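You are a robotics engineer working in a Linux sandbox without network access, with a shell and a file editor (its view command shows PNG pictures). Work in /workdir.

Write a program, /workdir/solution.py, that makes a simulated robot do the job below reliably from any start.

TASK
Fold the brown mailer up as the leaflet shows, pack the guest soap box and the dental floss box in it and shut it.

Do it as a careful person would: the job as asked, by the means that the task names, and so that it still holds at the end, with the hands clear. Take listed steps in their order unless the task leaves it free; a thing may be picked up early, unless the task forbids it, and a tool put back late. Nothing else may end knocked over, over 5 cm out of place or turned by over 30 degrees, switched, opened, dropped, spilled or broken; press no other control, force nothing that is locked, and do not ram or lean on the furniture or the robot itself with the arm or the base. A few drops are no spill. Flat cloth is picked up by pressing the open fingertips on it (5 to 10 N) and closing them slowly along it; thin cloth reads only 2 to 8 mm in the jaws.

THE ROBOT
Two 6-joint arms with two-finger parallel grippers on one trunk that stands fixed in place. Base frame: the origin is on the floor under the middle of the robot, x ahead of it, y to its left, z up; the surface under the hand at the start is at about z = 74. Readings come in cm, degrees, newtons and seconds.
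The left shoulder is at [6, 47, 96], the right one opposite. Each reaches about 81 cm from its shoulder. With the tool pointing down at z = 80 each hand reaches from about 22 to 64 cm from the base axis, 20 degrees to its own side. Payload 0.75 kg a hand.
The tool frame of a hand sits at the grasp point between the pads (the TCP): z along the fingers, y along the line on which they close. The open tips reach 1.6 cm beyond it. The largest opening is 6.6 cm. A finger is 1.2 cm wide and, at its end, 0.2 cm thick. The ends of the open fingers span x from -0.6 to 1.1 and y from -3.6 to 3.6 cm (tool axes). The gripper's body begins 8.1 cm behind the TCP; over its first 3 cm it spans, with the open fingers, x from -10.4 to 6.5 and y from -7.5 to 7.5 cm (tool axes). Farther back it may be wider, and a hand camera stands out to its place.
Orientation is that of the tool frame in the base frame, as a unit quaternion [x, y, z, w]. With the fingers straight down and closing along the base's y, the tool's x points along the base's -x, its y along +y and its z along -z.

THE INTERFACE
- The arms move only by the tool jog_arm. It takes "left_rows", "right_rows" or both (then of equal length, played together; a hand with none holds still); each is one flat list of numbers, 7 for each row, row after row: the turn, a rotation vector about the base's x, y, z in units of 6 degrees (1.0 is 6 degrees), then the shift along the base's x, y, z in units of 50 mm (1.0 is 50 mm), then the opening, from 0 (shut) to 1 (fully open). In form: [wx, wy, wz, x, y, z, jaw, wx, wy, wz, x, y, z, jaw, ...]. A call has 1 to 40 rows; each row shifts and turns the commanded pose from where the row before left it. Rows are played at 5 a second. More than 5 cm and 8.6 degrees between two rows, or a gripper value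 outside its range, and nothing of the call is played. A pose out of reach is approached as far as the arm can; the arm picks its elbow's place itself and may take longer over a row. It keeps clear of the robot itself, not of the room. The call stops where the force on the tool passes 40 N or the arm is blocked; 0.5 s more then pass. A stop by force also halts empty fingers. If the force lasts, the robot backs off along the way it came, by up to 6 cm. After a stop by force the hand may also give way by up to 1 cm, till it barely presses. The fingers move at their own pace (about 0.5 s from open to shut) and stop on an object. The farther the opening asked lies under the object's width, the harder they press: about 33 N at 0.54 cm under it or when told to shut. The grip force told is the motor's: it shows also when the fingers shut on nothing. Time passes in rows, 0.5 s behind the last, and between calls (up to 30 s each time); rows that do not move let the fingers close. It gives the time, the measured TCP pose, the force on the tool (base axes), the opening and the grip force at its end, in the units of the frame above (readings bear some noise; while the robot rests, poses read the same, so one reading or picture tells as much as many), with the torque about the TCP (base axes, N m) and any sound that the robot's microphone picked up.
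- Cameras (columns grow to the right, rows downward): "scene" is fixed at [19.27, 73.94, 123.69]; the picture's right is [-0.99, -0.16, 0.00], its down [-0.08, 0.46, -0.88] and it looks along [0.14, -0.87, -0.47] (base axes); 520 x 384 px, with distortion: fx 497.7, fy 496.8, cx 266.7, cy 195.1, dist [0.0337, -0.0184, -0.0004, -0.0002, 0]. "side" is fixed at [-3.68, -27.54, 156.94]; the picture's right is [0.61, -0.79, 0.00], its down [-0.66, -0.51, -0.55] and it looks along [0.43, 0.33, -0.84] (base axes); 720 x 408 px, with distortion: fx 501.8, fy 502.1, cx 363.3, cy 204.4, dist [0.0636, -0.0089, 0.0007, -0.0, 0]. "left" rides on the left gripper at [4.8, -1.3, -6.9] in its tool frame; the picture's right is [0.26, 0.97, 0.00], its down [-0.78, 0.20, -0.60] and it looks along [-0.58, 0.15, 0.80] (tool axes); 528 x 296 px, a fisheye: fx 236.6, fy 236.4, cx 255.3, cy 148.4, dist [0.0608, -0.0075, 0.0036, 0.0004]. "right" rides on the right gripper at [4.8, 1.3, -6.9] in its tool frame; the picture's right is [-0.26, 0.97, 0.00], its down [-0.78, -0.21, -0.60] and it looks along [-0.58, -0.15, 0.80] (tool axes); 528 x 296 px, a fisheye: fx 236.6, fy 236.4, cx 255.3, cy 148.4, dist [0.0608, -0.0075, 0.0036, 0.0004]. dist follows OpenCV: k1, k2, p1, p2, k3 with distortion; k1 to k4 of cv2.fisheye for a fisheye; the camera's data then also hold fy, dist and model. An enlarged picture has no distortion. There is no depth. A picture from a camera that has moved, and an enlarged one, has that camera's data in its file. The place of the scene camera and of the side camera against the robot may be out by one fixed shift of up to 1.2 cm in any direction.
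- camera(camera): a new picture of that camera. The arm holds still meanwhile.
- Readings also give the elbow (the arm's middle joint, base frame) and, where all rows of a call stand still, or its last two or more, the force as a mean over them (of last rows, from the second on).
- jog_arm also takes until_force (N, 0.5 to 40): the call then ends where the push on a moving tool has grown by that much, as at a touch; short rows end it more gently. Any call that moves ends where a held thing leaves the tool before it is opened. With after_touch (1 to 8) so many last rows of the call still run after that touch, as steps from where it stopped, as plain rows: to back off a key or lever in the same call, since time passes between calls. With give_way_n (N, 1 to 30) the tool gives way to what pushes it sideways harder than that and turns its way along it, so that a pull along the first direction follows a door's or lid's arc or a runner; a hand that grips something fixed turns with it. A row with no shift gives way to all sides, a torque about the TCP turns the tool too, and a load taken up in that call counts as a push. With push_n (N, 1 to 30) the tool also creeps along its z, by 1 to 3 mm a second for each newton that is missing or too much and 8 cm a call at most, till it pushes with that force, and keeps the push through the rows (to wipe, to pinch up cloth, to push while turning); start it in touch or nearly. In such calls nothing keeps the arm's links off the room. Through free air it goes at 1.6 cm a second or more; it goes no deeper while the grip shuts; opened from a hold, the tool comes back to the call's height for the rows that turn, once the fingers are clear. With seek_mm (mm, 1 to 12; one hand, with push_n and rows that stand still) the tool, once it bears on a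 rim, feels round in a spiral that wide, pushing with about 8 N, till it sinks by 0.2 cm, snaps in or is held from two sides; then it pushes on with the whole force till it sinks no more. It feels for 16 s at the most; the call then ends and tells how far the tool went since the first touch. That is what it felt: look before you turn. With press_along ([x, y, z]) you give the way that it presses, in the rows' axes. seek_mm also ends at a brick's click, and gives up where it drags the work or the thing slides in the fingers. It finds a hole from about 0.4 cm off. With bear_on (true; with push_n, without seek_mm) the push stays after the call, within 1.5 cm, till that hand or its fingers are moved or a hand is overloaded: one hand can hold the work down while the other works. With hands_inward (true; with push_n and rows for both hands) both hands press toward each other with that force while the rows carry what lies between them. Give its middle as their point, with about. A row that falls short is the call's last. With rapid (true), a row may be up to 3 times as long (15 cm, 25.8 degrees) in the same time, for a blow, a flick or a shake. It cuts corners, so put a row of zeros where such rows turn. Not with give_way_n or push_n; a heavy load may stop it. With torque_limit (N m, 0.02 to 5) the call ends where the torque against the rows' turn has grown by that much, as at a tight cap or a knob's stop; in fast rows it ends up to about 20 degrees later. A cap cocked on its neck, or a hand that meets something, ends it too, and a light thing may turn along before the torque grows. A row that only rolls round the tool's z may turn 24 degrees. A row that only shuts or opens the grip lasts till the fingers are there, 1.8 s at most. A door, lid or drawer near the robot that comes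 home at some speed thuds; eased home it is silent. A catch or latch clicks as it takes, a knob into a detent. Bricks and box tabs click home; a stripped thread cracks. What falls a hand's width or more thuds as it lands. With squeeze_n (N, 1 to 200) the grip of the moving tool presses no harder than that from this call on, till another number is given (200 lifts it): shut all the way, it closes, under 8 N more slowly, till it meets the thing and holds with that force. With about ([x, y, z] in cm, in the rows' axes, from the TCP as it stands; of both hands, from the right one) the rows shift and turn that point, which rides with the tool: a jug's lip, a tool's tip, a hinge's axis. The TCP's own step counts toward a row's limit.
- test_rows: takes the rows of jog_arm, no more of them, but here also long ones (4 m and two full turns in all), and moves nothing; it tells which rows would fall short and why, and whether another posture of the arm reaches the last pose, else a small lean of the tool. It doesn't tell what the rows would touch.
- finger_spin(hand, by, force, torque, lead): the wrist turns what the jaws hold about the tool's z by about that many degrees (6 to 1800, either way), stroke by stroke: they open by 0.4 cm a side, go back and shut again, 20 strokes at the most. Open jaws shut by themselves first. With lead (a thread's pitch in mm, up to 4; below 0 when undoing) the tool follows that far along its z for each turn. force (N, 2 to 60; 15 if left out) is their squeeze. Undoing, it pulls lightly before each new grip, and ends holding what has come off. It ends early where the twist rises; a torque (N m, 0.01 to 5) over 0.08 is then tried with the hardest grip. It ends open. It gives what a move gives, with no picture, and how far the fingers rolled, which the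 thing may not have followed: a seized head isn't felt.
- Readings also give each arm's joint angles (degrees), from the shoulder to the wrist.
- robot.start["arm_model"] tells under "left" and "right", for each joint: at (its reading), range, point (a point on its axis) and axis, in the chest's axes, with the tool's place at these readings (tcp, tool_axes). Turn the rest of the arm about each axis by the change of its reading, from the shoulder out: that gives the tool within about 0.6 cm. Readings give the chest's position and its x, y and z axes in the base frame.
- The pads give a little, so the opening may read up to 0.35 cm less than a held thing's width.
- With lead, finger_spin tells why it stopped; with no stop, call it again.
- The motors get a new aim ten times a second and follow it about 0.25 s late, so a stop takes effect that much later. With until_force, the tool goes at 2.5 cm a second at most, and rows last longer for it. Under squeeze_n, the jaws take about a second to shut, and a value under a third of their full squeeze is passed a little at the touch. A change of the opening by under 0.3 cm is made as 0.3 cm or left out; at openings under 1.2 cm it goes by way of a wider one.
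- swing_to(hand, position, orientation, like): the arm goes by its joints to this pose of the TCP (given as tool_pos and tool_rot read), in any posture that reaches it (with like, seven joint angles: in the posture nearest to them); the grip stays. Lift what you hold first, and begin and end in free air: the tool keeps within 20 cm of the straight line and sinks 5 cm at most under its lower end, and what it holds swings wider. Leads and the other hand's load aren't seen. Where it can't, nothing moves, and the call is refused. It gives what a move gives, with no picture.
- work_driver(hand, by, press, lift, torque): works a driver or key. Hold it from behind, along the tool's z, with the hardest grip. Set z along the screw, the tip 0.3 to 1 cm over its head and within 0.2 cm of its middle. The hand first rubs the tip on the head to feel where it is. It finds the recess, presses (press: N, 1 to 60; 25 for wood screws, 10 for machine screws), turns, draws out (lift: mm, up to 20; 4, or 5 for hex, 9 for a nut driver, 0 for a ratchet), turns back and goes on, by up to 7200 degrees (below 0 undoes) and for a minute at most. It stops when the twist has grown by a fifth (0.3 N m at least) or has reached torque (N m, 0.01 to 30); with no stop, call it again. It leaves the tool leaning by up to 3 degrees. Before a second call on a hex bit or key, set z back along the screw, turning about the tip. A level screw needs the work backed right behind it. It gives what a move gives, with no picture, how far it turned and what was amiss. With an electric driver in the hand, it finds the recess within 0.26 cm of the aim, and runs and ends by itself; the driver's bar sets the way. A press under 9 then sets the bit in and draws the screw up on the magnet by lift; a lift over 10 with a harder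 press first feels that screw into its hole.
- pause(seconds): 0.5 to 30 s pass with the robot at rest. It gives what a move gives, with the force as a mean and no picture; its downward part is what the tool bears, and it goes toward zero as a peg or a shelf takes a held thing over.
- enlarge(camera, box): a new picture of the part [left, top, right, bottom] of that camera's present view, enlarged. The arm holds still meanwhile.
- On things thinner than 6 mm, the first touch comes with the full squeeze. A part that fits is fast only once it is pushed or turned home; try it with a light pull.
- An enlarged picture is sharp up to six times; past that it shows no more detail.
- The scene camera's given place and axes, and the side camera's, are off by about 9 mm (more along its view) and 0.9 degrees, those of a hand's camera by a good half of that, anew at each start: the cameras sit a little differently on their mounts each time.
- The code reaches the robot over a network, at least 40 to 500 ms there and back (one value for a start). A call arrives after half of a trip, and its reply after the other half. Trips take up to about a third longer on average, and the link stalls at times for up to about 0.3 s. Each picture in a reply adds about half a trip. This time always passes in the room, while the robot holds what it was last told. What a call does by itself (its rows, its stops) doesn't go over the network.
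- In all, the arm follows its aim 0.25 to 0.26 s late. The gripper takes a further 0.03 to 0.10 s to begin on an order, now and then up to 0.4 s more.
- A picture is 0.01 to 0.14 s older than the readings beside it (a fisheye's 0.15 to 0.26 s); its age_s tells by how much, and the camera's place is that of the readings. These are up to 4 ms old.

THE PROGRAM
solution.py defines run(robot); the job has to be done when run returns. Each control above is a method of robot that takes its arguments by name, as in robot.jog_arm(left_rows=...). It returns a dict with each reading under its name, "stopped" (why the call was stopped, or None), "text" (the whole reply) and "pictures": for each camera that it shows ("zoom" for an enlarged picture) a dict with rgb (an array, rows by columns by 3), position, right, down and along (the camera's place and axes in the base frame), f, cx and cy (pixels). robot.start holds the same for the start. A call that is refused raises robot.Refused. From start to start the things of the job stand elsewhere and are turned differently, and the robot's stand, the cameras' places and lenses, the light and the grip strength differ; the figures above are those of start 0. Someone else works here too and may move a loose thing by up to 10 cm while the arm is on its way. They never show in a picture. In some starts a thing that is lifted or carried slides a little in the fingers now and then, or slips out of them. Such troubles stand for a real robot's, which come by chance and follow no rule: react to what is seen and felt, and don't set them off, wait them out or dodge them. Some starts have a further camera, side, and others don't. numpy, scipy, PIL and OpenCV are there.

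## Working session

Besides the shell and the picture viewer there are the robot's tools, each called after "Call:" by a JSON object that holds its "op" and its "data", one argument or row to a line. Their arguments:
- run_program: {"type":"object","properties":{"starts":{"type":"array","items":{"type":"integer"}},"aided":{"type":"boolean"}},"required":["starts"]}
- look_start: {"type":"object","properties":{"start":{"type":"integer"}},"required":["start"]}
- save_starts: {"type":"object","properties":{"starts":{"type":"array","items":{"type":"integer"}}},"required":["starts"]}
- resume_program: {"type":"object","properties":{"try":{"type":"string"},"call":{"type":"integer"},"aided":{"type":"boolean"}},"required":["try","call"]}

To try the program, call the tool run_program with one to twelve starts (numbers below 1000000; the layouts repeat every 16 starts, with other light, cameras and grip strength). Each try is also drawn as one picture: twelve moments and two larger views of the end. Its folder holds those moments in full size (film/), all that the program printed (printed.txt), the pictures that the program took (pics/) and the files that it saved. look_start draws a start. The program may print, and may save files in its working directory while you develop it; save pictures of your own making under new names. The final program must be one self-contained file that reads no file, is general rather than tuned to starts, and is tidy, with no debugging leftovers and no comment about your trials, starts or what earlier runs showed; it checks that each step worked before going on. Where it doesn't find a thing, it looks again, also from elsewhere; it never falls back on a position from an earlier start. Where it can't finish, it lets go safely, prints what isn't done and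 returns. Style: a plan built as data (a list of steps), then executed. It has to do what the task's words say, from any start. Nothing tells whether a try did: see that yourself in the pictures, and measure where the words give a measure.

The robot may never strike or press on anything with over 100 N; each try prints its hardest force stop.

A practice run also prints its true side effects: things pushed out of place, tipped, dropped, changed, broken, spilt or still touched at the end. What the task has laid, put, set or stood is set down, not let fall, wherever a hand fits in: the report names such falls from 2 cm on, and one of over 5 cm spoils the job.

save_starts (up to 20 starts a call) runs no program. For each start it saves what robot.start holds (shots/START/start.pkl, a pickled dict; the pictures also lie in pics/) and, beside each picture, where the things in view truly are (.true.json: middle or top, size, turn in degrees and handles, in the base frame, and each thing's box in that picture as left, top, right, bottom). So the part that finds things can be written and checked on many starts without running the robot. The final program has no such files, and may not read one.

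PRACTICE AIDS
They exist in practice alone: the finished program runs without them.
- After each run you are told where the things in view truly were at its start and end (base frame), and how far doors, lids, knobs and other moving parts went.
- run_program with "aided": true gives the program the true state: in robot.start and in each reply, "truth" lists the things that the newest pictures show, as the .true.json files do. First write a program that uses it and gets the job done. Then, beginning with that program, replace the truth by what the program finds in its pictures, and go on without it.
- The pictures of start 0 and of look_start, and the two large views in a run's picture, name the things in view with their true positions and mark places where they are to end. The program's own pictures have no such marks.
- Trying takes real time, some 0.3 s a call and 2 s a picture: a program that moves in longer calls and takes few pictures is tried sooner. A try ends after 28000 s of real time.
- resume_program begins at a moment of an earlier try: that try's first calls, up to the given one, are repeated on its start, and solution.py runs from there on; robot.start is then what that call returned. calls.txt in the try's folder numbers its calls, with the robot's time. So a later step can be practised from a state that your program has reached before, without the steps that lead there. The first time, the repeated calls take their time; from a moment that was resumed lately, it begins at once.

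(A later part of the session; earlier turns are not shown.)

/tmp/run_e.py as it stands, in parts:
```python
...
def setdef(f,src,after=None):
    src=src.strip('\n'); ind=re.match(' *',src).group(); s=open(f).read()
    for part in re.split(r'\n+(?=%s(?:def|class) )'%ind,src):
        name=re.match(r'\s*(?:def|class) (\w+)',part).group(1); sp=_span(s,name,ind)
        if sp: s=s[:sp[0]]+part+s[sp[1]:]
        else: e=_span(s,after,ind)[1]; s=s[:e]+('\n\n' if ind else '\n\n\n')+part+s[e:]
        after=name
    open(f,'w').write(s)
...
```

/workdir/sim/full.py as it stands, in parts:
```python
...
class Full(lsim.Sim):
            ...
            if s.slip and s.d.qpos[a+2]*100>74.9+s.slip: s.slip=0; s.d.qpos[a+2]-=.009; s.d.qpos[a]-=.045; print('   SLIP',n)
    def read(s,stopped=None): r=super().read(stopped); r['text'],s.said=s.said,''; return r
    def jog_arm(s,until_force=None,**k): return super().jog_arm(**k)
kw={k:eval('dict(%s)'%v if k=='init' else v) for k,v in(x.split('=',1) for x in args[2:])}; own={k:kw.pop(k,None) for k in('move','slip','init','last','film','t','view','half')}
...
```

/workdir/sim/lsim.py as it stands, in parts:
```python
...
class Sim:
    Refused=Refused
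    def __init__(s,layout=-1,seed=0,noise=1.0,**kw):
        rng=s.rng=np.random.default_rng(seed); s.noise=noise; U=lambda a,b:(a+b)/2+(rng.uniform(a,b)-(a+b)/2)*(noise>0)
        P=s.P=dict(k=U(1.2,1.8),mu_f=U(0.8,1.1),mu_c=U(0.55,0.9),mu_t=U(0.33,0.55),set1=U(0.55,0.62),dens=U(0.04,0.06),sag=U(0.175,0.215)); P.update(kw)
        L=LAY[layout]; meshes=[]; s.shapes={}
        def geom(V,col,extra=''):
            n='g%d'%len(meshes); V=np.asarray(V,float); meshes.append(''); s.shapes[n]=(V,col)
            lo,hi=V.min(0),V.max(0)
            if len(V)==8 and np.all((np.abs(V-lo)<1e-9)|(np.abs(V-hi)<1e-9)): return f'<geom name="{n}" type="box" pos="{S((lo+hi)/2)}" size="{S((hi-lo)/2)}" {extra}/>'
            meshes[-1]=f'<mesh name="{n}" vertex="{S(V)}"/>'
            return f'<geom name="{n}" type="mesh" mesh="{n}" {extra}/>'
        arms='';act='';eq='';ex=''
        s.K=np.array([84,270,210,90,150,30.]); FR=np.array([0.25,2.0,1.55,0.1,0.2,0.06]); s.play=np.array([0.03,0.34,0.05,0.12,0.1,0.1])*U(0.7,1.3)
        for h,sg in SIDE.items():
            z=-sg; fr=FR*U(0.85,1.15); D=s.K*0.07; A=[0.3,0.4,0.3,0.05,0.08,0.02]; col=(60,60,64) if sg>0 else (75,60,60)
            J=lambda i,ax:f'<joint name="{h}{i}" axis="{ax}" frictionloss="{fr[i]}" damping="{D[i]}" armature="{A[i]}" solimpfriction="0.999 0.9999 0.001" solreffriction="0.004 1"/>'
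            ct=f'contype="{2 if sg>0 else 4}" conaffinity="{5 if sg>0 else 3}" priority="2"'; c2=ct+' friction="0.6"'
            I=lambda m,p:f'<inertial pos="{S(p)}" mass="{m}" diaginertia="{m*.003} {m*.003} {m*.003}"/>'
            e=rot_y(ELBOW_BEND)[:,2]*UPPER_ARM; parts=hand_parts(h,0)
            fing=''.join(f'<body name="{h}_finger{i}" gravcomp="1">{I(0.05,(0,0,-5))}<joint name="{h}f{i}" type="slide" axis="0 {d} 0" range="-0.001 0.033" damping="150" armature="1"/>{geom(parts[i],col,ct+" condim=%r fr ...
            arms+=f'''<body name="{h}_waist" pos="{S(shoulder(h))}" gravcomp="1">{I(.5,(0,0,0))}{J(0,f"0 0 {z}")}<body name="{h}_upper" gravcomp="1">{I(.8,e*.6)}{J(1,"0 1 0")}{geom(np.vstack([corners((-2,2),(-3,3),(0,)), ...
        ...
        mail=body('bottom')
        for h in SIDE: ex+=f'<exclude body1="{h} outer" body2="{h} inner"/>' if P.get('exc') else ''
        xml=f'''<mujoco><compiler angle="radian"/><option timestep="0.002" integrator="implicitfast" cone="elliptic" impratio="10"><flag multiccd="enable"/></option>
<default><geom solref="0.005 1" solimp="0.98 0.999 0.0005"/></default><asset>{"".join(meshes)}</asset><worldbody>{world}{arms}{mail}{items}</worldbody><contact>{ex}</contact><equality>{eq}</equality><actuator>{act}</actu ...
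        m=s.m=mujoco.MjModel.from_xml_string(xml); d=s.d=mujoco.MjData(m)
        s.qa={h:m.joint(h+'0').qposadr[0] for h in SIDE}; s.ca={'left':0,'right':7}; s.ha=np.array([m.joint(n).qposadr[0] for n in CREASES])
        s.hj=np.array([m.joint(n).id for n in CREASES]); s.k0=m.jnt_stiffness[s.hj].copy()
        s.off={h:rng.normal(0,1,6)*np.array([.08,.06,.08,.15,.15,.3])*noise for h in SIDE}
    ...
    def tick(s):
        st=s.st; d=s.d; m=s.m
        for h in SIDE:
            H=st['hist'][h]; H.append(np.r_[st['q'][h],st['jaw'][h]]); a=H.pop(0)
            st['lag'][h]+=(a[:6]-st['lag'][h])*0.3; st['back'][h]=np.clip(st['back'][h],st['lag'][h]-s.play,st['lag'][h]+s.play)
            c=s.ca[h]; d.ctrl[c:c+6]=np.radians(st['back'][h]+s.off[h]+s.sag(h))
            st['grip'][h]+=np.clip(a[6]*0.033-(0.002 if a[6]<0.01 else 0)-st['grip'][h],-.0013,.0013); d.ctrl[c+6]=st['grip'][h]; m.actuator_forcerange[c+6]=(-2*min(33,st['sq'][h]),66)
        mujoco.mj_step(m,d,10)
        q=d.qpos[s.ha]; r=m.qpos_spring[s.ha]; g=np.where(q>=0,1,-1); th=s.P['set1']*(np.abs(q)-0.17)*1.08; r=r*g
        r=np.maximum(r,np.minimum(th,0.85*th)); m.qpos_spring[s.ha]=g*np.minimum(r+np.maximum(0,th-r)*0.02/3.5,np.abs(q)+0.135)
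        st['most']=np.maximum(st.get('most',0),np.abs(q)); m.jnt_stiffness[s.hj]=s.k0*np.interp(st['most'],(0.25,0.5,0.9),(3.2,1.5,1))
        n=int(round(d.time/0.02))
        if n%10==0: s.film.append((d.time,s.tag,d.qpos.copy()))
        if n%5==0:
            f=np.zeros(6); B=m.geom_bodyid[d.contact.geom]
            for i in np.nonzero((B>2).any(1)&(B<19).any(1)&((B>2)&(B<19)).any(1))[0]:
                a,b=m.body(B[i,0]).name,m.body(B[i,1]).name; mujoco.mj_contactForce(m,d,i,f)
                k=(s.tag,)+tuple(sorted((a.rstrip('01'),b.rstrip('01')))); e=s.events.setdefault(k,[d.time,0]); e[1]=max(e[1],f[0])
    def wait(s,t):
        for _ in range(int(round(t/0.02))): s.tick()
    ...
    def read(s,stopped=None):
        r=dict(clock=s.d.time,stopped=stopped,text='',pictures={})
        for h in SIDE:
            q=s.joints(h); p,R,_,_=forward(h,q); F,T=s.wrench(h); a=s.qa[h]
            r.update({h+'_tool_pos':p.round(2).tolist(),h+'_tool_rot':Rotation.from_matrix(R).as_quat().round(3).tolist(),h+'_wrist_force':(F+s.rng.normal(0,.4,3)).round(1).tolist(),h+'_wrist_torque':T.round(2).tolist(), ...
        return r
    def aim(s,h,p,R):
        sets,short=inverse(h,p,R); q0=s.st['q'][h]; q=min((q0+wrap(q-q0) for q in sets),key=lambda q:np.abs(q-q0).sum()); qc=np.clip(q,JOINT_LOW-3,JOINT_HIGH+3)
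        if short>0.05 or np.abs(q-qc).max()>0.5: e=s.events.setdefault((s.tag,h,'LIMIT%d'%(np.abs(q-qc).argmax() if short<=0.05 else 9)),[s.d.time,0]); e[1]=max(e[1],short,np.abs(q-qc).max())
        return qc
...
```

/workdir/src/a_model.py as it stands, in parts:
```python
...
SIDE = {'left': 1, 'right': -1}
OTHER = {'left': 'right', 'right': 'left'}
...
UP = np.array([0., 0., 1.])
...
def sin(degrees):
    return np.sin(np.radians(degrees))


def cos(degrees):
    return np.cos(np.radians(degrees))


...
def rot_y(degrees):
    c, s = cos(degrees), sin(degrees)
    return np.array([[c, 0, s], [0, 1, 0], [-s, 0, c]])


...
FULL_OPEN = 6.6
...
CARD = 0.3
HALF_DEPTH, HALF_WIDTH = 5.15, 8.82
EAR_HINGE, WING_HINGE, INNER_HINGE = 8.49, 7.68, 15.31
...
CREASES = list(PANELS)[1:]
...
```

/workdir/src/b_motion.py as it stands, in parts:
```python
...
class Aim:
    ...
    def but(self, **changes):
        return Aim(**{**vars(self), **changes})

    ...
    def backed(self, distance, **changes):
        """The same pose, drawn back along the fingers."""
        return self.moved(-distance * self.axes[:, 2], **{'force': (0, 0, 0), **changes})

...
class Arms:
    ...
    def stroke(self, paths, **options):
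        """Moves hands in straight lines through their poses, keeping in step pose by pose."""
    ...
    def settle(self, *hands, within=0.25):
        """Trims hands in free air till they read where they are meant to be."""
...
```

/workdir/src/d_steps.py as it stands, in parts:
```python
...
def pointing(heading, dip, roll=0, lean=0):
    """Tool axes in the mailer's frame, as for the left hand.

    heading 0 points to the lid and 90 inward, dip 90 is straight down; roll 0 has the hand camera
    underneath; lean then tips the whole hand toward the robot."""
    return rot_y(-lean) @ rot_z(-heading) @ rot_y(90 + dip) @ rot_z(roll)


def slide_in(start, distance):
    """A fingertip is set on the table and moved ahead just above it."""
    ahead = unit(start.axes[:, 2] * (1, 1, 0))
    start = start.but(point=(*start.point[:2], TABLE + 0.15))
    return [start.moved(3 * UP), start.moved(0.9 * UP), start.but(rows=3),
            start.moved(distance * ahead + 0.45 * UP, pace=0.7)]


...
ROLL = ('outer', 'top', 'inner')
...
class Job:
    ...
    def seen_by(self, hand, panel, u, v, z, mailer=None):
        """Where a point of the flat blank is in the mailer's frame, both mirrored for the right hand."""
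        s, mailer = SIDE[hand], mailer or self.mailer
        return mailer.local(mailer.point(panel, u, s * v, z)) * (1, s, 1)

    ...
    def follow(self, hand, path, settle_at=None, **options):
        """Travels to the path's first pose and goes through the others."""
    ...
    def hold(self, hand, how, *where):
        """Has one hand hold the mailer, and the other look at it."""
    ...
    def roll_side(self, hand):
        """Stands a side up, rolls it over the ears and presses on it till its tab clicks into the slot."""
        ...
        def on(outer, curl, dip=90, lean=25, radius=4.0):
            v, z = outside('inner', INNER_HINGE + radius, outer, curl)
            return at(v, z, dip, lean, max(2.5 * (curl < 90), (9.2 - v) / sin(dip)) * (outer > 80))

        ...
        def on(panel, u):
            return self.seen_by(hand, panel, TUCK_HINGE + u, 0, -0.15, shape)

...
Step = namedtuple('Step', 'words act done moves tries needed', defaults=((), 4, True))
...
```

```bash
cd /workdir && export OMP_NUM_THREADS=1 && python3 - <<'EOF'
import re
f=open('sim/full.py').read(); l=open('sim/lsim.py').read()
blk='''        for h in SIDE:
            i=[CREASES.index(f'{h} {n}') for n in ROLL]
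            if h not in s.latched and q[i[0]]>83 and q[i[1]]>78 and q[i[1:]].sum()>174: s.latched+=(h,); s.said+='heard: click\\n'
            if h in s.latched: s.m.qpos_spring[s.ha[i]]=np.pi/2; s.m.jnt_stiffness[s.hj[i]]=s.k0[i]*20
'''
assert blk in f
f=f.replace(blk,'').replace("    def read(s,stopped=None): r=super().read(stopped); r['text'],s.said=s.said,''; return r\n",'')
l=l.replace("        n=int(round(d.time/0.02))\n","        q=np.degrees(q)\n"+blk.replace('ROLL',"('outer','top','inner')")+"        n=int(round(d.time/0.02))\n").replace("stopped=stopped,text='',pictures={})","stopped=stopped,text=s.said,pictures={}); s.said=''").replace("    Refused=Refused\n","    Refused=Refused; latched=(); said=''\n")
open('sim/full.py','w').write(f); open('sim/lsim.py','w').write(l)
EOF
tools/e <<'EOF'
setdef(D,'''    def raise_side(self, hand):
        """Slides the lower fingertip under a side's lifted edge and stands the side up for a while."""
        self.hold(OTHER[hand], 'clamp')

        def at(v, z, **more):
            return self.aim(hand, (-2.2, v, z), pointing(90, 34, -90), FULL_OPEN, 1, **more)

        arc = [at(HALF_WIDTH + radius * cos(angle) + CARD, radius * sin(angle), pace=1.2)
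               for angle, radius in [(8, 11), (18, 10.6), (35, 10.2), (52, 10), (70, 10), (90, 10)]]
        self.follow(hand, slide_in(at(22.2, 0), 2) + arc, 1)
        self.arms.wait(2)
        self.arms.stroke({hand: arc[:1:-1] + [arc[2].backed(4)]})
        self.mailer[hand + ' outer'] = 38
''',after='flick_side')
sub(D,'''            path = [at(24, 4, 48, 5), at(22.3, 0.6, 48, 5), at(20.6, 0.6, 48, 5), at(20.2, 1.8, 45, 5), at(19.6, 3.8, 40, 5),
                    on(40, 5, 40, 5), on(58, 7, 48, 5), on(72, 9, 62, 5), on(86, 22, 74, 12), on(90, 45, 76, 20),
''','''            path = [on(15, 0, 48, 5).backed(3), on(22, 0, 48, 5),
                    on(40, 5, 48, 5), on(58, 7, 52, 5), on(72, 9, 62, 5), on(86, 22, 74, 12), on(90, 45, 76, 20),
''')
sub(D,"        self.mailer[hand + ' outer'] = 8\n","        self.mailer = self.mailer.but({hand + ' outer': 5, hand + ' top': 1, hand + ' inner': 1})\n")
sub(D,'''    plan += [Step(f'roll the {hand} side in', (Job.roll_side, hand), (Job.is_rolled, hand), [hand], 5) for hand in SIDE]
''','''    for hand in SIDE:
        plan += [Step(f'raise the {hand} side', (Job.raise_side, hand), (Job.is_folded, 24, hand + ' outer'), [hand], 5),
                 Step(f'roll the {hand} side in', (Job.roll_side, hand), (Job.is_rolled, hand), [hand], 6)]
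''')
EOF
python3 sim/dev.py 20 21 init=back=85,front=85,be=85,fe=84,i=12,x=41 seeds=8;python3 sim/dev.py 20 21 init=back=85,front=85,be=85,fe=84,o=5,x=41 seeds=8;  python3 sim/dev.py 20 21 init=back=85,front=85,be=85,fe=84,o=4,x=41 noise=0 save=0
```

```text
1 k1.51 f1.09 c0.60 t0.54 M 41.8 0.3 0 | front=84 back=87 lbe=89 lfe=89 lo=88 lt=68 li=94 rbe=84 rfe=59 ri=10 
2 k1.36 f0.89 c0.83 t0.35 M 41.6 -0.6 2 | front=86 back=86 lbe=90 lfe=90 lo=90 lt=90 li=90 rbe=85 rfe=82 ri=12 
3 k1.25 f0.87 c0.83 t0.46 M 39.6 -1.8 2 | front=86 back=85 lbe=90 lfe=90 lo=90 lt=90 li=90 rbe=81 rfe=83 ri=12 
4 k1.77 f0.95 c0.89 t0.35 M 40.5 -0.6 -3 | front=86 back=86 lbe=89 lfe=89 lo=89 lt=84 li=87 rbe=86 rfe=83 ri=13 
5 k1.68 f1.04 c0.73 t0.39 M 39.9 -0.6 1 | front=87 back=84 lbe=89 lfe=89 lo=89 lt=83 li=88 rbe=83 rfe=84 ri=14 
6 k1.52 f0.90 c0.68 t0.41 M 41.4 0.1 2 | front=86 back=85 lbe=89 lfe=89 lo=89 lt=84 li=87 rbe=87 rfe=83 ri=13 
7 k1.58 f1.07 c0.82 t0.38 M 39.3 0.4 -0 | front=82 back=83 lbe=89 lfe=89 lo=88 lt=70 li=93 rbe=85 rfe=62 ri=12 
8 k1.40 f1.10 c0.66 t0.50 M 40.0 -1.9 -0 | front=87 back=87 lbe=89 lfe=89 lo=89 lt=83 li=88 rbe=87 rfe=79 ri=14 
1 k1.51 f1.09 c0.60 t0.54 M 41.7 0.1 -0 | front=82 back=88 lbe=89 lfe=89 lo=89 lt=61 li=105 rbe=84 rfe=34 ro=3 
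2 k1.36 f0.89 c0.83 t0.35 M 41.5 -0.5 2 | front=86 back=86 lbe=90 lfe=90 lo=90 lt=90 li=90 rbe=85 rfe=82 ro=5 
3 k1.25 f0.87 c0.83 t0.46 M 39.8 -0.7 2 | front=87 back=85 lbe=86 lfe=84 lt=13 li=3 rbe=81 rfe=83 ro=5 
4 k1.77 f0.95 c0.89 t0.35 M 40.3 -1.6 -3 | front=86 back=86 lbe=87 lfe=84 lo=52 lt=48 li=57 rbe=86 rfe=83 ro=6 
5 k1.68 f1.04 c0.73 t0.39 M 39.2 1.1 2 | front=85 back=84 lbe=89 lfe=89 lo=88 lt=60 li=102 rbe=83 rfe=72 ro=7 
6 k1.52 f0.90 c0.68 t0.41 M 41.4 0.1 2 | front=87 back=85 lbe=89 lfe=89 lo=89 lt=84 li=87 rbe=87 rfe=83 ro=5 
7 k1.58 f1.07 c0.82 t0.38 M 39.2 1.0 -1 | front=82 back=84 lbe=89 lfe=89 lo=89 lt=81 li=93 rbe=85 rfe=57 ro=5 
8 k1.40 f1.10 c0.66 t0.50 M 40.2 -1.9 -0 | front=86 back=86 lbe=90 lfe=90 lo=90 lt=90 li=90 rbe=87 rfe=80 ro=6 
20 raise the left side t=29 M 40.8 -0.4 0 | front=87 back=84 lbe=86 lfe=85 lo=43 rbe=85 rfe=84 ro=4
     max  lo=83 |     front/Rf 58N@11; Lf/world 5N@19; L inner/Lf 15N@20
21 roll the left side in t=55 M 40.7 -0.5 1 | front=87 back=85 lbe=90 lfe=90 lo=90 lt=90 li=90 rbe=85 rfe=84 ro=4
     max  li=103 |     front/Rf 40N@29; L inner/Lf 19N@39; L outer/Lf 20N@45; front/Lf 5N@48; L top/Lf 10N@52
```

```bash
cd /workdir && export OMP_NUM_THREADS=1 && python3 sim/dev.py 20 20 init=back=85,front=85,be=85,fe=84,o=5,x=41 seed=3 tr=1,17,23,1 | cut -c1-150 | sed 's/) ([^)]*)/)/' ; python3 sim/dev.py 20 21 init=back=85,front=85,be=85,fe=84,o=5,x=41 seed=1 film=6 t=42,60 view=270,25,180,80 half=13 at=0,0,6 | cut -c1-250
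```

```text
20 raise the left side t=29 M 40.0 -0.7 2 | front=87 back=86 lbe=86 lfe=86 lt=13 rbe=81 rfe=83 ro=5
     max  lt=32 li=15 |     front/Rf 64N@11; L inner/Lf 5N@20
17.0 (-1.99 22.65 2.95) M 40.0 -0.6 2 |  
17.4 (-2.06 22.71 2.13) M 40.0 -0.6 2 |  
17.6 (-2.04 22.67 1.07) M 40.0 -0.6 2 |  
17.8 (-2.06 22.65 0.85) M 40.0 -0.6 2 |  
18.4 (-1.91 22.62 0.87) M 40.0 -0.6 2 |  
18.6 (-1.98 22.75 0.94) M 40.0 -0.6 2 |  
19.4 (-2.01 22.78 0.78) M 40.0 -0.6 2 |  
19.6 (-1.94 22.75 0.37) M 40.0 -0.6 2 |  
19.8 (-1.94 22.69 0.17) M 40.0 -0.6 2 |  
20.0 (-1.91 22.16 0.25) M 40.0 -0.6 2 |  
20.2 (-1.98 21.50 0.32) M 40.0 -0.6 2 |  
20.4 (-2.05 20.84 0.54) M 40.0 -0.6 2 |  
20.6 (-2.05 20.80 1.14) M 40.0 -0.6 2 |  
20.8 (-2.02 20.67 2.07) M 40.1 -0.8 2 | lo=6 lt=4 li=3 
21.0 (-2.03 20.47 2.86) M 40.1 -0.8 2 | lo=7 lt=6 li=6 
21.2 (-2.03 20.08 3.80) M 40.2 -0.8 2 | lo=8 lt=11 li=10 
21.4 (-2.02 19.50 4.77) M 40.2 -0.8 1 | lo=9 lt=16 li=14 
21.6 (-2.03 18.77 5.70) M 40.2 -0.8 2 | lo=10 lt=24 li=15 
21.8 (-2.05 17.91 6.39) M 40.2 -0.8 2 | lo=8 lt=32 li=8 
22.0 (-2.45 16.84 7.12) M 40.2 -0.8 2 | lt=14 
22.2 (-2.41 16.08 7.70) M 40.2 -0.8 2 | lt=14 
22.4 (-2.49 15.23 8.27) M 40.2 -0.8 1 | lt=14 
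22.6 (-2.13 14.18 8.75) M 40.0 -0.7 2 | lt=13 
22.8 (-2.14 13.35 9.34) M 40.0 -0.7 2 | lt=13 
23.0 (-2.01 12.12 9.82) M 40.0 -0.7 2 | lt=13 
20 raise the left side t=29 M 42.1 -1.8 -1 | front=87 back=88 lbe=86 lfe=83 lo=39 rbe=84 rfe=84 ro=6
     max  lo=76 |     front/Rf 73N@11; L inner/Lf 3N@21
21 roll the left side in t=58 M 41.7 0.1 -0 | front=82 back=88 lbe=89 lfe=89 lo=89 lt=61 li=105 rbe=84 rfe=34 ro=3
     max  front=91 lfe=101 lt=76 li=115 rfe=84 |     front/Rf 95N@30; L inner/Lf 45N@41; bottom/Rf 113N@41; front/Lf 21N@46; R front ear/Rf 4N@46; L outer/Lf 42N@46; R front ear/R_hand 1N@49
```

View /workdir/view/a.png

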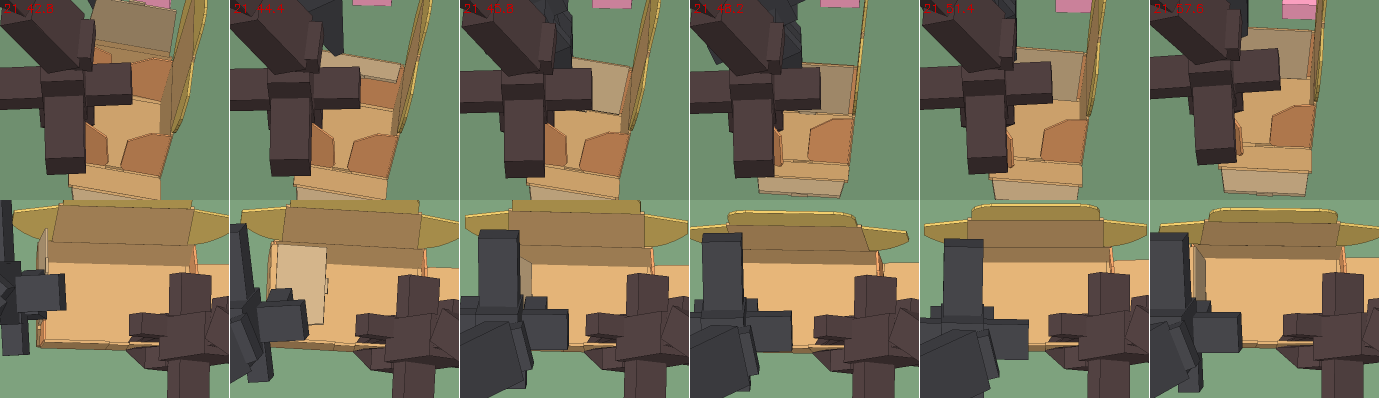

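```bash
cd /workdir && export OMP_NUM_THREADS=1 && python3 sim/dev.py 20 21 init=back=85,front=85,be=85,fe=84,o=5,x=41 seed=1 tr=1,40,47,1 | cut -c1-150 | sed 's/rbe=.*//' | tail -36
```

```text
     max  front=91 lfe=101 lt=76 li=115 rfe=84 |     front/Rf 95N@30; L inner/Lf 45N@41; bottom/Rf 113N@41; front/Lf 21N@46; R front ear/Rf 4N@46; L o
40.0 (-0.77 16.94 6.61) (-0.77 17.14 6.43) M 41.8 -2.0 -1 | front=77 lo=38 rfe=69 tilt 10
40.2 (-0.64 16.70 7.12) (-0.64 16.90 6.94) M 41.8 -2.0 -0 | front=75 lo=41 rfe=69 tilt 12
40.4 (-0.65 16.16 7.51) (-0.65 16.36 7.33) M 41.8 -2.1 -0 | front=73 lo=44 rfe=69 tilt 12
40.6 (-0.76 15.63 7.98) (-0.76 15.83 7.81) M 41.8 -2.1 -1 | front=75 lo=46 rfe=68 tilt 12
40.8 (-0.75 15.13 8.48) (-0.75 15.34 8.32) M 41.8 -2.1 -1 | front=75 lo=49 rfe=69 tilt 12
41.0 (-0.62 14.64 8.87) (-0.63 14.85 8.71) M 41.7 -2.1 -1 | front=74 lo=52 rfe=68 tilt 13
41.2 (-0.62 14.05 9.19) (-0.62 14.26 9.03) M 41.8 -2.1 -1 | front=75 lo=55 lt=3 rfe=69 tilt 12
41.4 (-0.55 13.25 9.57) (-0.55 13.47 9.42) M 41.8 -2.0 -0 | front=74 lo=59 lt=4 li=3 rfe=69 tilt 13
41.6 (-0.63 12.70 9.89) (-0.63 12.92 9.75) M 41.8 -2.1 -0 | front=75 lo=61 lt=4 li=4 rfe=69 tilt 13
41.8 (-0.73 12.10 10.07) (-0.72 12.33 9.94) M 41.8 -2.0 -0 | front=76 lo=63 lt=5 li=4 rfe=69 tilt 12
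42.0 (-0.57 11.90 10.02) (-0.58 11.46 10.25) M 41.8 -2.0 0 | front=76 lo=67 lt=5 li=5 rfe=69 tilt 12
42.2 (-0.56 11.62 9.91) (-0.58 10.71 10.33) M 41.8 -2.0 0 | front=76 lo=71 lt=6 li=6 rfe=69 tilt 12
42.4 (-0.59 11.39 9.81) (-0.62 10.01 10.39) M 41.8 -2.0 0 | front=76 lfe=85 lo=76 lt=6 li=5 rfe=69 tilt 12
42.6 (-0.54 11.32 9.75) (-0.56 9.45 10.43) M 41.8 -2.1 0 | front=76 lfe=87 lo=81 lt=5 li=4 rfe=69 tilt 12
42.8 (-0.57 11.11 9.70) (-0.58 8.74 10.44) M 41.8 -2.1 0 | front=76 lbe=89 lfe=89 lo=87 lt=4 rfe=69 tilt 12
43.0 (-0.54 10.87 9.63) (-0.55 8.24 10.36) M 41.9 -2.1 -0 | front=76 lbe=90 lfe=90 lo=90 lt=6 li=3 rfe=69 tilt 12
43.2 (-0.60 11.08 9.49) (-0.58 8.21 10.28) M 42.1 -2.4 -0 | front=76 lbe=90 lfe=91 lo=90 lt=8 li=4 rfe=69 tilt 12
43.4 (-0.71 11.21 9.31) (-0.63 8.10 10.14) M 42.3 -2.6 -1 | front=76 lbe=91 lfe=91 lo=91 lt=13 li=6 rfe=69 tilt 12
43.6 (-0.78 11.21 9.05) (-0.68 7.85 9.93) M 42.5 -2.9 -1 | front=76 lbe=93 lfe=92 lo=91 lt=24 li=7 rfe=69 tilt 11
43.8 (-0.89 11.06 8.54) (-0.78 7.32 9.50) M 42.5 -2.9 -1 | front=76 lbe=93 lfe=94 lo=91 lt=50 li=7 rfe=69 tilt 11
44.0 (-1.04 11.22 8.07) (-0.86 7.12 9.11) M 42.6 -3.1 -2 | front=77 lbe=94 lfe=97 lo=91 lt=64 li=8 rfe=69 tilt 11
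44.2 (-1.16 11.51 7.64) (-0.93 7.04 8.77) M 42.7 -3.3 -2 | front=77 lbe=95 lfe=99 lo=91 lt=69 li=8 rfe=69 tilt 10
44.4 (-1.24 11.65 7.23) (-0.98 7.02 8.43) M 42.8 -3.6 -3 | front=78 lbe=96 lfe=100 lo=91 lt=72 li=9 rfe=69 tilt 10
44.6 (-1.29 11.73 6.79) (-0.98 6.96 8.05) M 42.9 -3.7 -3 | front=78 lbe=96 lfe=100 lo=91 lt=74 li=14 rfe=69 tilt 10
44.8 (-1.30 11.77 6.21) (-0.98 6.83 7.53) M 42.8 -3.8 -3 | front=78 lbe=97 lfe=101 lo=91 lt=75 li=23 rfe=69 tilt 9
45.0 (-1.16 10.94 5.66) (-0.93 6.04 6.91) M 42.5 -3.6 -3 | front=78 lbe=90 lfe=99 lo=90 lt=71 li=37 rfe=69 tilt 10
45.2 (-0.99 10.15 4.75) (-0.87 5.28 5.77) M 41.9 -3.0 -2 | front=78 lbe=89 lfe=92 lo=88 lt=69 li=54 rfe=69 tilt 10
45.4 (-0.98 9.89 4.19) (-0.89 5.31 4.93) M 41.8 -2.9 -2 | front=78 lbe=89 lfe=89 lo=87 lt=69 li=65 rfe=69 tilt 10
45.6 (-0.93 9.64 3.93) (-0.87 5.37 4.41) M 41.7 -2.8 -2 | front=78 lbe=89 lfe=89 lo=88 lt=68 li=72 rfe=69 tilt 10
45.8 (-0.93 9.46 3.60) (-0.89 5.54 3.88) M 41.7 -2.8 -2 | front=78 lbe=89 lfe=89 lo=88 lt=68 li=78 rfe=69 tilt 10
46.0 (-0.91 9.26 3.33) (-0.90 5.71 3.45) M 41.6 -2.7 -1 | front=78 lbe=89 lfe=89 lo=88 lt=68 li=83 rfe=69 tilt 10
46.2 (-0.92 9.09 3.30) (-0.90 5.80 3.38) M 41.6 -2.7 -1 | front=78 lbe=89 lfe=90 lo=89 lt=67 li=85 rfe=67 tilt 9
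46.4 (-0.93 9.01 3.21) (-0.91 5.97 3.30) M 41.7 -2.8 -1 | front=79 lbe=90 lfe=93 lo=90 lt=66 li=87 rfe=63 tilt 9
46.6 (-0.95 9.02 3.08) (-0.92 6.32 3.17) M 41.8 -2.8 -1 | front=79 lbe=90 lfe=94 lo=90 lt=66 li=91 rfe=59 tilt 8
46.8 (-0.96 9.03 2.98) (-0.93 6.65 3.05) M 41.9 -2.9 -1 | front=79 lbe=90 lfe=94 lo=91 lt=67 li=94 rfe=55 tilt 8
```

```bash
cd /workdir && export OMP_NUM_THREADS=1 && python3 sim/dev.py 20 21 init=back=85,front=85,be=85,fe=84,o=5,x=41 seed=1 tr=0,8,41,6 | cut -c1-150 | sed 's/) ([^)]*)/)/' | tail -28
```

```text
8.2 (-4.47 -6.16 8.47) M 42.5 -0.8 -1 |  
9.4 (-4.11 -2.58 3.77) M 42.5 -0.8 -1 |  
10.6 (-4.33 -2.53 4.09) M 42.5 -0.8 -1 |  
11.8 (-5.32 -2.52 3.89) M 42.3 -0.9 -1 |  
13.0 (-5.23 -2.32 3.58) M 42.1 -1.2 -1 |  
14.2 (-5.40 -2.12 3.44) M 42.1 -1.4 -1 |  
15.4 (-5.18 -1.99 3.36) M 42.0 -1.6 -1 |  
16.6 (-5.18 -2.00 3.36) M 42.0 -1.6 -1 |  
17.8 (-5.19 -1.98 3.36) M 42.0 -1.6 -1 |  
19.0 (-5.19 -2.00 3.35) M 42.0 -1.6 -1 |  
20.2 (-5.18 -1.97 3.35) M 42.0 -1.7 -1 |  
21.4 (-5.17 -1.99 3.33) M 42.2 -1.8 -1 | lo=16 lt=5 li=5 tilt 2
22.6 (-5.17 -2.04 3.40) M 42.2 -1.7 -1 | lo=48 lt=4 li=3 tilt 4
23.8 (-5.23 -2.04 3.36) M 42.3 -1.8 -1 | lfe=88 lo=76 lt=4 tilt 6
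25.0 (-5.16 -2.03 3.36) M 42.3 -1.8 -1 | lfe=88 lo=76 lt=4 tilt 6
26.2 (-5.24 -2.03 3.32) M 42.1 -1.7 -1 | lfe=88 lo=76 lt=3 ro=7 tilt 7
27.4 (-5.13 -1.92 3.32) M 42.1 -1.8 -1 | lo=42 ro=7 tilt 8
28.6 (-5.14 -1.90 3.32) M 42.1 -1.8 -1 | lo=39 ro=6 tilt 7
29.8 (-5.13 -1.88 3.32) M 42.1 -1.8 -1 | lo=39 ro=6 tilt 7
31.0 (-5.21 -1.72 3.26) M 42.0 -2.0 -1 | lo=37 tilt 5
32.2 (-5.23 -1.68 3.24) M 41.9 -1.9 -0 | lo=38 tilt 5
33.4 (-5.17 -1.61 3.22) M 41.8 -2.0 -0 | front=81 lo=38 tilt 6
34.6 (-5.19 -1.62 3.20) M 41.8 -2.0 -1 | front=80 lo=37 tilt 8
35.8 (-5.24 -1.64 3.21) M 41.9 -2.0 -0 | front=79 lo=37 tilt 7
37.0 (-5.12 -1.62 3.20) M 41.9 -2.0 -1 | front=78 lo=38 tilt 9
38.2 (-5.14 -1.61 3.20) M 41.8 -2.1 -1 | front=76 lo=37 tilt 10
39.4 (-4.96 -1.63 3.21) M 41.8 -2.0 -0 | front=76 lo=37 rfe=69 tilt 11
40.6 (-5.02 -1.62 3.18) M 41.8 -2.1 -1 | front=75 lo=46 rfe=68 tilt 12
```

```bash
cd /workdir && export OMP_NUM_THREADS=1 && tools/e <<'EOF'
sub('/workdir/sim/lsim.py',"        s.qa={h:m.joint","        a=m.joint('m').dofadr[0]; m.dof_armature[a:a+3]=0.15; m.dof_armature[a+3:a+6]=4e-4; m.dof_armature[m.joint('front').dofadr[0]]=2e-4; mujoco.mj_setConst(m,d)\n        s.qa={h:m.joint")
sub(D,"[(8, 11), (18, 10.6), (35, 10.2), (52, 10), (70, 10), (90, 10)]]","[(8, 10.2), (18, 9.7), (35, 9.5), (52, 9.5), (70, 9.5), (90, 9.5)]]")
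EOF
time python3 sim/dev.py 20 21 init=back=85,front=85,be=85,fe=84,i=12,x=41 seeds=8;python3 sim/dev.py 20 21 init=back=85,front=85,be=85,fe=84,o=5,x=41 seeds=8; python3 sim/dev.py 21 21 init=back=85,front=85,be=85,fe=84,lo=47,lt=42,li=60,ro=5,x=41 seeds=8
```

```text
FAILED 21 Bumped('stopped in row 34 (left hand): the force on the tool passed its limit')
1 k1.51 f1.09 c0.60 t0.54 M 42.3 -0.9 -1 | front=87 back=88 lbe=89 lfe=89 lo=89 lt=83 li=88 rbe=84 rfe=84 ri=10 
2 k1.36 f0.89 c0.83 t0.35 M 42.2 -0.3 2 | front=85 back=86 lbe=87 lfe=87 lo=51 lt=44 li=59 rbe=85 rfe=82 ri=12 
3 k1.25 f0.87 c0.83 t0.46 M 40.5 -0.5 1 | front=87 back=86 lbe=87 lfe=87 lo=48 lt=41 li=55 rbe=81 rfe=83 ri=12 
4 k1.77 f0.95 c0.89 t0.35 M 41.9 -0.8 -5 | front=86 back=86 lbe=90 lfe=90 lo=90 lt=19 li=74 rbe=86 rfe=83 ri=13 21/STOP/stopped in row 34 (lef
5 k1.68 f1.04 c0.73 t0.39 M 40.5 -0.3 0 | front=86 back=84 lbe=86 lfe=83 lo=48 lt=41 li=55 rbe=83 rfe=84 ri=14 
6 k1.52 f0.90 c0.68 t0.41 M 42.2 0.0 1 | front=86 back=85 lbe=90 lfe=90 lo=90 lt=90 li=90 rbe=87 rfe=84 ri=13 
7 k1.58 f1.07 c0.82 t0.38 M 39.9 -0.7 -2 | front=86 back=83 lbe=89 lfe=89 lo=89 lt=83 li=89 rbe=85 rfe=83 ri=12 
8 k1.40 f1.10 c0.66 t0.50 M 40.8 -1.9 -1 | front=86 back=87 lbe=90 lfe=90 lo=89 lt=76 li=101 rbe=87 rfe=80 ri=14 
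1 k1.51 f1.09 c0.60 t0.54 M 42.3 -0.9 -1 | front=87 back=88 lbe=90 lfe=90 lo=90 lt=90 li=90 rbe=84 rfe=84 ro=3 
2 k1.36 f0.89 c0.83 t0.35 M 42.2 -0.3 2 | front=86 back=86 lbe=90 lfe=89 lo=89 lt=76 li=102 rbe=85 rfe=82 ro=5 
3 k1.25 f0.87 c0.83 t0.46 M 40.5 -0.5 1 | front=87 back=86 lbe=87 lfe=87 lo=48 lt=43 li=55 rbe=81 rfe=83 ro=5 
4 k1.77 f0.95 c0.89 t0.35 M 41.8 -0.7 -5 | front=86 back=86 lbe=90 lfe=90 lo=90 lt=72 li=10 rbe=86 rfe=83 ro=6 21/STOP/stopped in row 33 (lef
5 k1.68 f1.04 c0.73 t0.39 M 40.4 -0.3 0 | front=86 back=84 lbe=89 lfe=89 lo=89 lt=80 li=95 rbe=83 rfe=84 ro=6 
6 k1.52 f0.90 c0.68 t0.41 M 42.1 0.0 1 | front=86 back=85 lbe=90 lfe=90 lo=90 lt=90 li=90 rbe=87 rfe=84 ro=5 
7 k1.58 f1.07 c0.82 t0.38 M 39.9 -0.7 -2 | front=86 back=83 lbe=89 lfe=89 lo=89 lt=83 li=88 rbe=85 rfe=83 ro=5 
8 k1.40 f1.10 c0.66 t0.50 M 40.7 -1.8 -1 | front=86 back=87 lbe=90 lfe=89 lo=89 lt=77 li=99 rbe=87 rfe=80 ro=6 
FAILED 21 Bumped('stopped in row 15 (left hand): the force on the tool passed its limit')
1 k1.51 f1.09 c0.60 t0.54 M 42.9 -1.4 -4 | front=89 back=88 lbe=90 lfe=116 lo=90 li=119 rbe=84 rfe=84 ro=5 21/STOP/stopped in row 20 (lef
2 k1.36 f0.89 c0.83 t0.35 M 41.4 0.5 3 | front=86 back=86 lbe=87 lfe=87 lo=49 lt=44 li=64 rbe=85 rfe=82 ro=3 
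3 k1.25 f0.87 c0.83 t0.46 M 40.8 -1.2 1 | front=86 back=91 lid=-8 lbe=120 lfe=89 lw=10 lo=85 lt=3 li=115 rbe=81 rfe=83 ro=4 21/STOP/stopped in row 16 (lef
4 k1.77 f0.95 c0.89 t0.35 M 40.7 0.3 -3 | front=86 back=86 lbe=90 lfe=90 lo=90 lt=90 li=90 rbe=86 rfe=83 ro=4 
5 k1.68 f1.04 c0.73 t0.39 M 41.0 -0.7 -1 | front=86 back=92 lbe=135 lfe=88 lo=82 lt=5 li=110 rbe=83 rfe=84 21/STOP/stopped in row 16 (lef
6 k1.52 f0.90 c0.68 t0.41 M 42.9 -1.1 -2 | front=86 back=92 lid=-5 lbe=128 lfe=89 lw=4 lo=84 lt=4 li=112 rbe=87 rfe=84 ro=3 21/STOP/stopped in row 16 (lef
7 k1.58 f1.07 c0.82 t0.38 M 41.1 -1.7 -4 | front=86 back=92 lid=-3 lbe=137 lfe=88 lw=3 lo=82 lt=5 li=109 rbe=85 rfe=83 ro=3 21/STOP/stopped in row 15 (lef
8 k1.40 f1.10 c0.66 t0.50 M 41.1 -2.2 -3 | front=88 back=87 lbe=90 lfe=107 lo=90 li=124 rbe=87 rfe=80 21/STOP/stopped in row 22 (lef
real	0m36.747s
user	1m10.658s
sys	0m0.094s
```

```bash
cd /workdir && export OMP_NUM_THREADS=1 && tools/e <<'EOF'
setdef(D,'''    def roll_side(self, hand):
        """Rolls a raised side over the ears, strokes it down till its tab clicks into the slot, and presses it home."""
        self.hold(OTHER[hand], 'clamp')
        names = [f'{hand} {name}' for name in ROLL]
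        outer, curl = self.mailer[names[0]], self.mailer[names[1]] + self.mailer[names[2]]

        def at(v, z, dip=90, lean=26, opening=0, finger=-1, **more):
            axes = pointing(90, dip, -90) @ rot_y(-lean)
            return self.aim(hand, (-0.7, v, z), axes, opening, finger, **{'pace': 0.8, **more})

        def outside(panel, v, outer, curl=0):
            top = min(0.6 * curl, 88)
            shape = self.mailer.but(dict(zip(names, (outer, top, curl - top))))
            return self.seen_by(hand, f'{hand} {panel}', 0, v, -0.1, shape)[1:]

        def on(outer, curl, radius, dip=90, lean=26):
            v, z = outside('inner', INNER_HINGE + radius, outer, curl)
            return at(v, z, dip, lean, max(2.5 * (curl < 90), (9.3 - v) / sin(dip)) * (outer > 80))

        def behind(outer):
            return at(*outside('outer', HALF_WIDTH + 4.3, outer), max(outer - 20, 28), np.interp(outer, (40, 90), (5, 26)),
                      FULL_OPEN, 1)

        if outer > 75:
            path = [at(4.5, z, opening=5.5) for z in (9, 7, 3)]
        elif curl > 60:
            path = [behind(outer - 15).backed(7)] + [behind(angle) for angle in np.linspace(outer - 15, 90, 4)]
        else:
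            path = [on(15, 0, 4, 48, 5).backed(3), on(22, 0, 4, 48, 5), on(40, 5, 4, 48, 5), on(58, 7, 4, 52, 5),
                    on(72, 9, 3.5, 58, 5), on(86, 20, 3, 66, 12), on(90, 45, 2.6, 68, 20), on(90, 68, 2.6, 68),
                    on(90, 90, 2.6, 70)]
        if outer <= 75:
            path += [on(90, 110, 2.6, 74), on(90, 130, 2.8, 82), on(90, 148, 3.2)]
        free = at(7.3, 1.5, opening=2.4, rows=3)
        path += [on(90, 160, 3.7), on(90, 170, 4.2), on(90, 178, 4.8), at(8.2, 0.8, opening=0.6, rows=5), free,
                 free.backed(7), at(7.2, 6.8, 45, 8, pace=1.5)]
        self.clicked.discard(hand)
        self.arms.heard = ''
        self.follow(hand, path, 1)
        self.arms.settle(hand)
        press = at(7.2, 5.9, 45, 8, force=-20 * UP, rows=5)
        self.arms.stroke({hand: [press, press.but(rows=12), path[-1].but(rows=3), path[-1].backed(6, pace=3)]})
        self.mailer = self.mailer.but(dict.fromkeys(names, 90))
        if 'click' in self.arms.heard or outer > 84:
            self.clicked.add(hand)
''')
EOF
time python3 sim/dev.py 20 21 init=back=85,front=85,be=85,fe=84,i=12,x=41 seeds=8;python3 sim/dev.py 20 21 init=back=85,front=85,be=85,fe=84,o=5,x=41 seeds=8; python3 sim/dev.py 21 21 init=back=85,front=85,be=85,fe=84,lo=47,lt=42,li=60,ro=5,x=41 seeds=8
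```

```text
FAILED 21 Bumped('stopped in row 34 (left hand): the force on the tool passed its limit')
FAILED 21 Bumped('stopped in row 32 (left hand): the force on the tool passed its limit')
1 k1.51 f1.09 c0.60 t0.54 M 42.4 -1.0 -1 | front=86 back=88 lbe=90 lfe=90 lo=90 lt=79 li=33 rbe=84 rfe=84 ri=10 21/STOP/stopped in row 34 (lef
2 k1.36 f0.89 c0.83 t0.35 M 42.2 -0.3 2 | front=85 back=85 lbe=90 lfe=90 lo=90 lt=90 li=90 rbe=85 rfe=82 ri=12 
3 k1.25 f0.87 c0.83 t0.46 M 40.5 -0.5 2 | front=87 back=86 lbe=86 lfe=86 lo=47 lt=41 li=52 rbe=81 rfe=83 ri=12 
4 k1.77 f0.95 c0.89 t0.35 M 41.2 -0.2 -3 | front=86 back=86 lbe=89 lfe=89 lo=89 lt=76 li=100 rbe=86 rfe=83 ri=13 
5 k1.68 f1.04 c0.73 t0.39 M 40.3 -0.3 0 | front=86 back=85 lbe=90 lfe=90 lo=90 lt=90 li=90 rbe=83 rfe=84 ri=14 
6 k1.52 f0.90 c0.68 t0.41 M 42.0 0.2 1 | front=86 back=85 lbe=89 lfe=89 lo=89 lt=80 li=95 rbe=87 rfe=84 ri=13 
7 k1.58 f1.07 c0.82 t0.38 M 40.6 -1.3 -3 | front=86 back=83 lbe=90 lfe=90 lo=90 lt=26 li=76 rbe=85 rfe=83 ri=12 21/STOP/stopped in row 32 (lef
8 k1.40 f1.10 c0.66 t0.50 M 40.7 -1.8 -1 | front=86 back=87 lbe=86 lfe=84 lo=53 lt=45 li=59 rbe=87 rfe=80 ri=14 
FAILED 21 Bumped('stopped in row 33 (left hand): the force on the tool passed its limit')
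1 k1.51 f1.09 c0.60 t0.54 M 42.3 -0.9 -1 | front=86 back=88 lbe=90 lfe=90 lo=90 lt=90 li=90 rbe=84 rfe=84 ro=3 
2 k1.36 f0.89 c0.83 t0.35 M 42.1 -0.2 2 | front=86 back=85 lbe=90 lfe=90 lo=90 lt=90 li=90 rbe=85 rfe=82 ro=5 
3 k1.25 f0.87 c0.83 t0.46 M 40.4 -0.5 2 | front=87 back=85 lbe=90 lfe=90 lo=90 lt=90 li=90 rbe=81 rfe=83 ro=5 
4 k1.77 f0.95 c0.89 t0.35 M 41.7 -0.6 -5 | front=86 back=86 lbe=90 lfe=90 lo=90 lt=82 li=10 rbe=86 rfe=83 ro=6 21/STOP/stopped in row 33 (lef
5 k1.68 f1.04 c0.73 t0.39 M 40.5 -0.4 0 | front=86 back=84 lbe=86 lfe=83 lo=48 lt=43 li=53 rbe=83 rfe=84 ro=6 
6 k1.52 f0.90 c0.68 t0.41 M 41.8 0.3 1 | front=86 back=85 lbe=85 lfe=84 lo=53 lt=50 li=56 rbe=87 rfe=84 ro=5 
7 k1.58 f1.07 c0.82 t0.38 M 39.8 -0.7 -2 | front=86 back=84 lbe=89 lfe=89 lo=89 lt=84 li=87 rbe=85 rfe=83 ro=5 
8 k1.40 f1.10 c0.66 t0.50 M 40.7 -1.8 -1 | front=86 back=87 lbe=89 lfe=89 lo=89 lt=82 li=91 rbe=87 rfe=80 ro=6 
1 k1.51 f1.09 c0.60 t0.54 M 43.2 -1.4 -2 | front=86 back=92 lbe=113 lfe=88 lo=76 lt=6 li=114 rbe=84 rfe=84 ro=4 21/left_hand/tuck 21/STOP/stopped in row 30 (lef
2 k1.36 f0.89 c0.83 t0.35 M 41.5 0.4 3 | front=86 back=86 lbe=86 lfe=87 lo=50 lt=44 li=64 rbe=85 rfe=82 ro=3 
3 k1.25 f0.87 c0.83 t0.46 M 39.8 -0.5 2 | front=86 back=85 lbe=87 lfe=87 lo=47 lt=37 li=62 rbe=81 rfe=83 ro=4 
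4 k1.77 f0.95 c0.89 t0.35 M 40.8 0.2 -3 | front=86 back=86 lbe=90 lfe=90 lo=90 lt=90 li=90 rbe=86 rfe=83 ro=4 
5 k1.68 f1.04 c0.73 t0.39 M 40.4 -0.5 -2 | front=90 back=83 lbe=90 lfe=90 lo=90 lt=73 li=85 rbe=83 rfe=84 21/left/LIMIT5 21/STOP/stopped in row 19 (lef
6 k1.52 f0.90 c0.68 t0.41 M 41.0 2.2 2 | front=91 back=88 lbe=87 lfe=88 lo=65 li=118 rbe=87 rfe=84 ro=18 
7 k1.58 f1.07 c0.82 t0.38 M 39.8 -0.7 -2 | front=85 back=85 lbe=90 lfe=90 lo=90 lt=90 li=90 rbe=85 rfe=83 ro=3 
8 k1.40 f1.10 c0.66 t0.50 M 40.6 -1.7 -0 | front=86 back=87 lbe=86 lfe=84 lo=52 lt=45 li=61 rbe=87 rfe=80 
real	0m35.804s
user	1m8.633s
sys	0m0.237s
```

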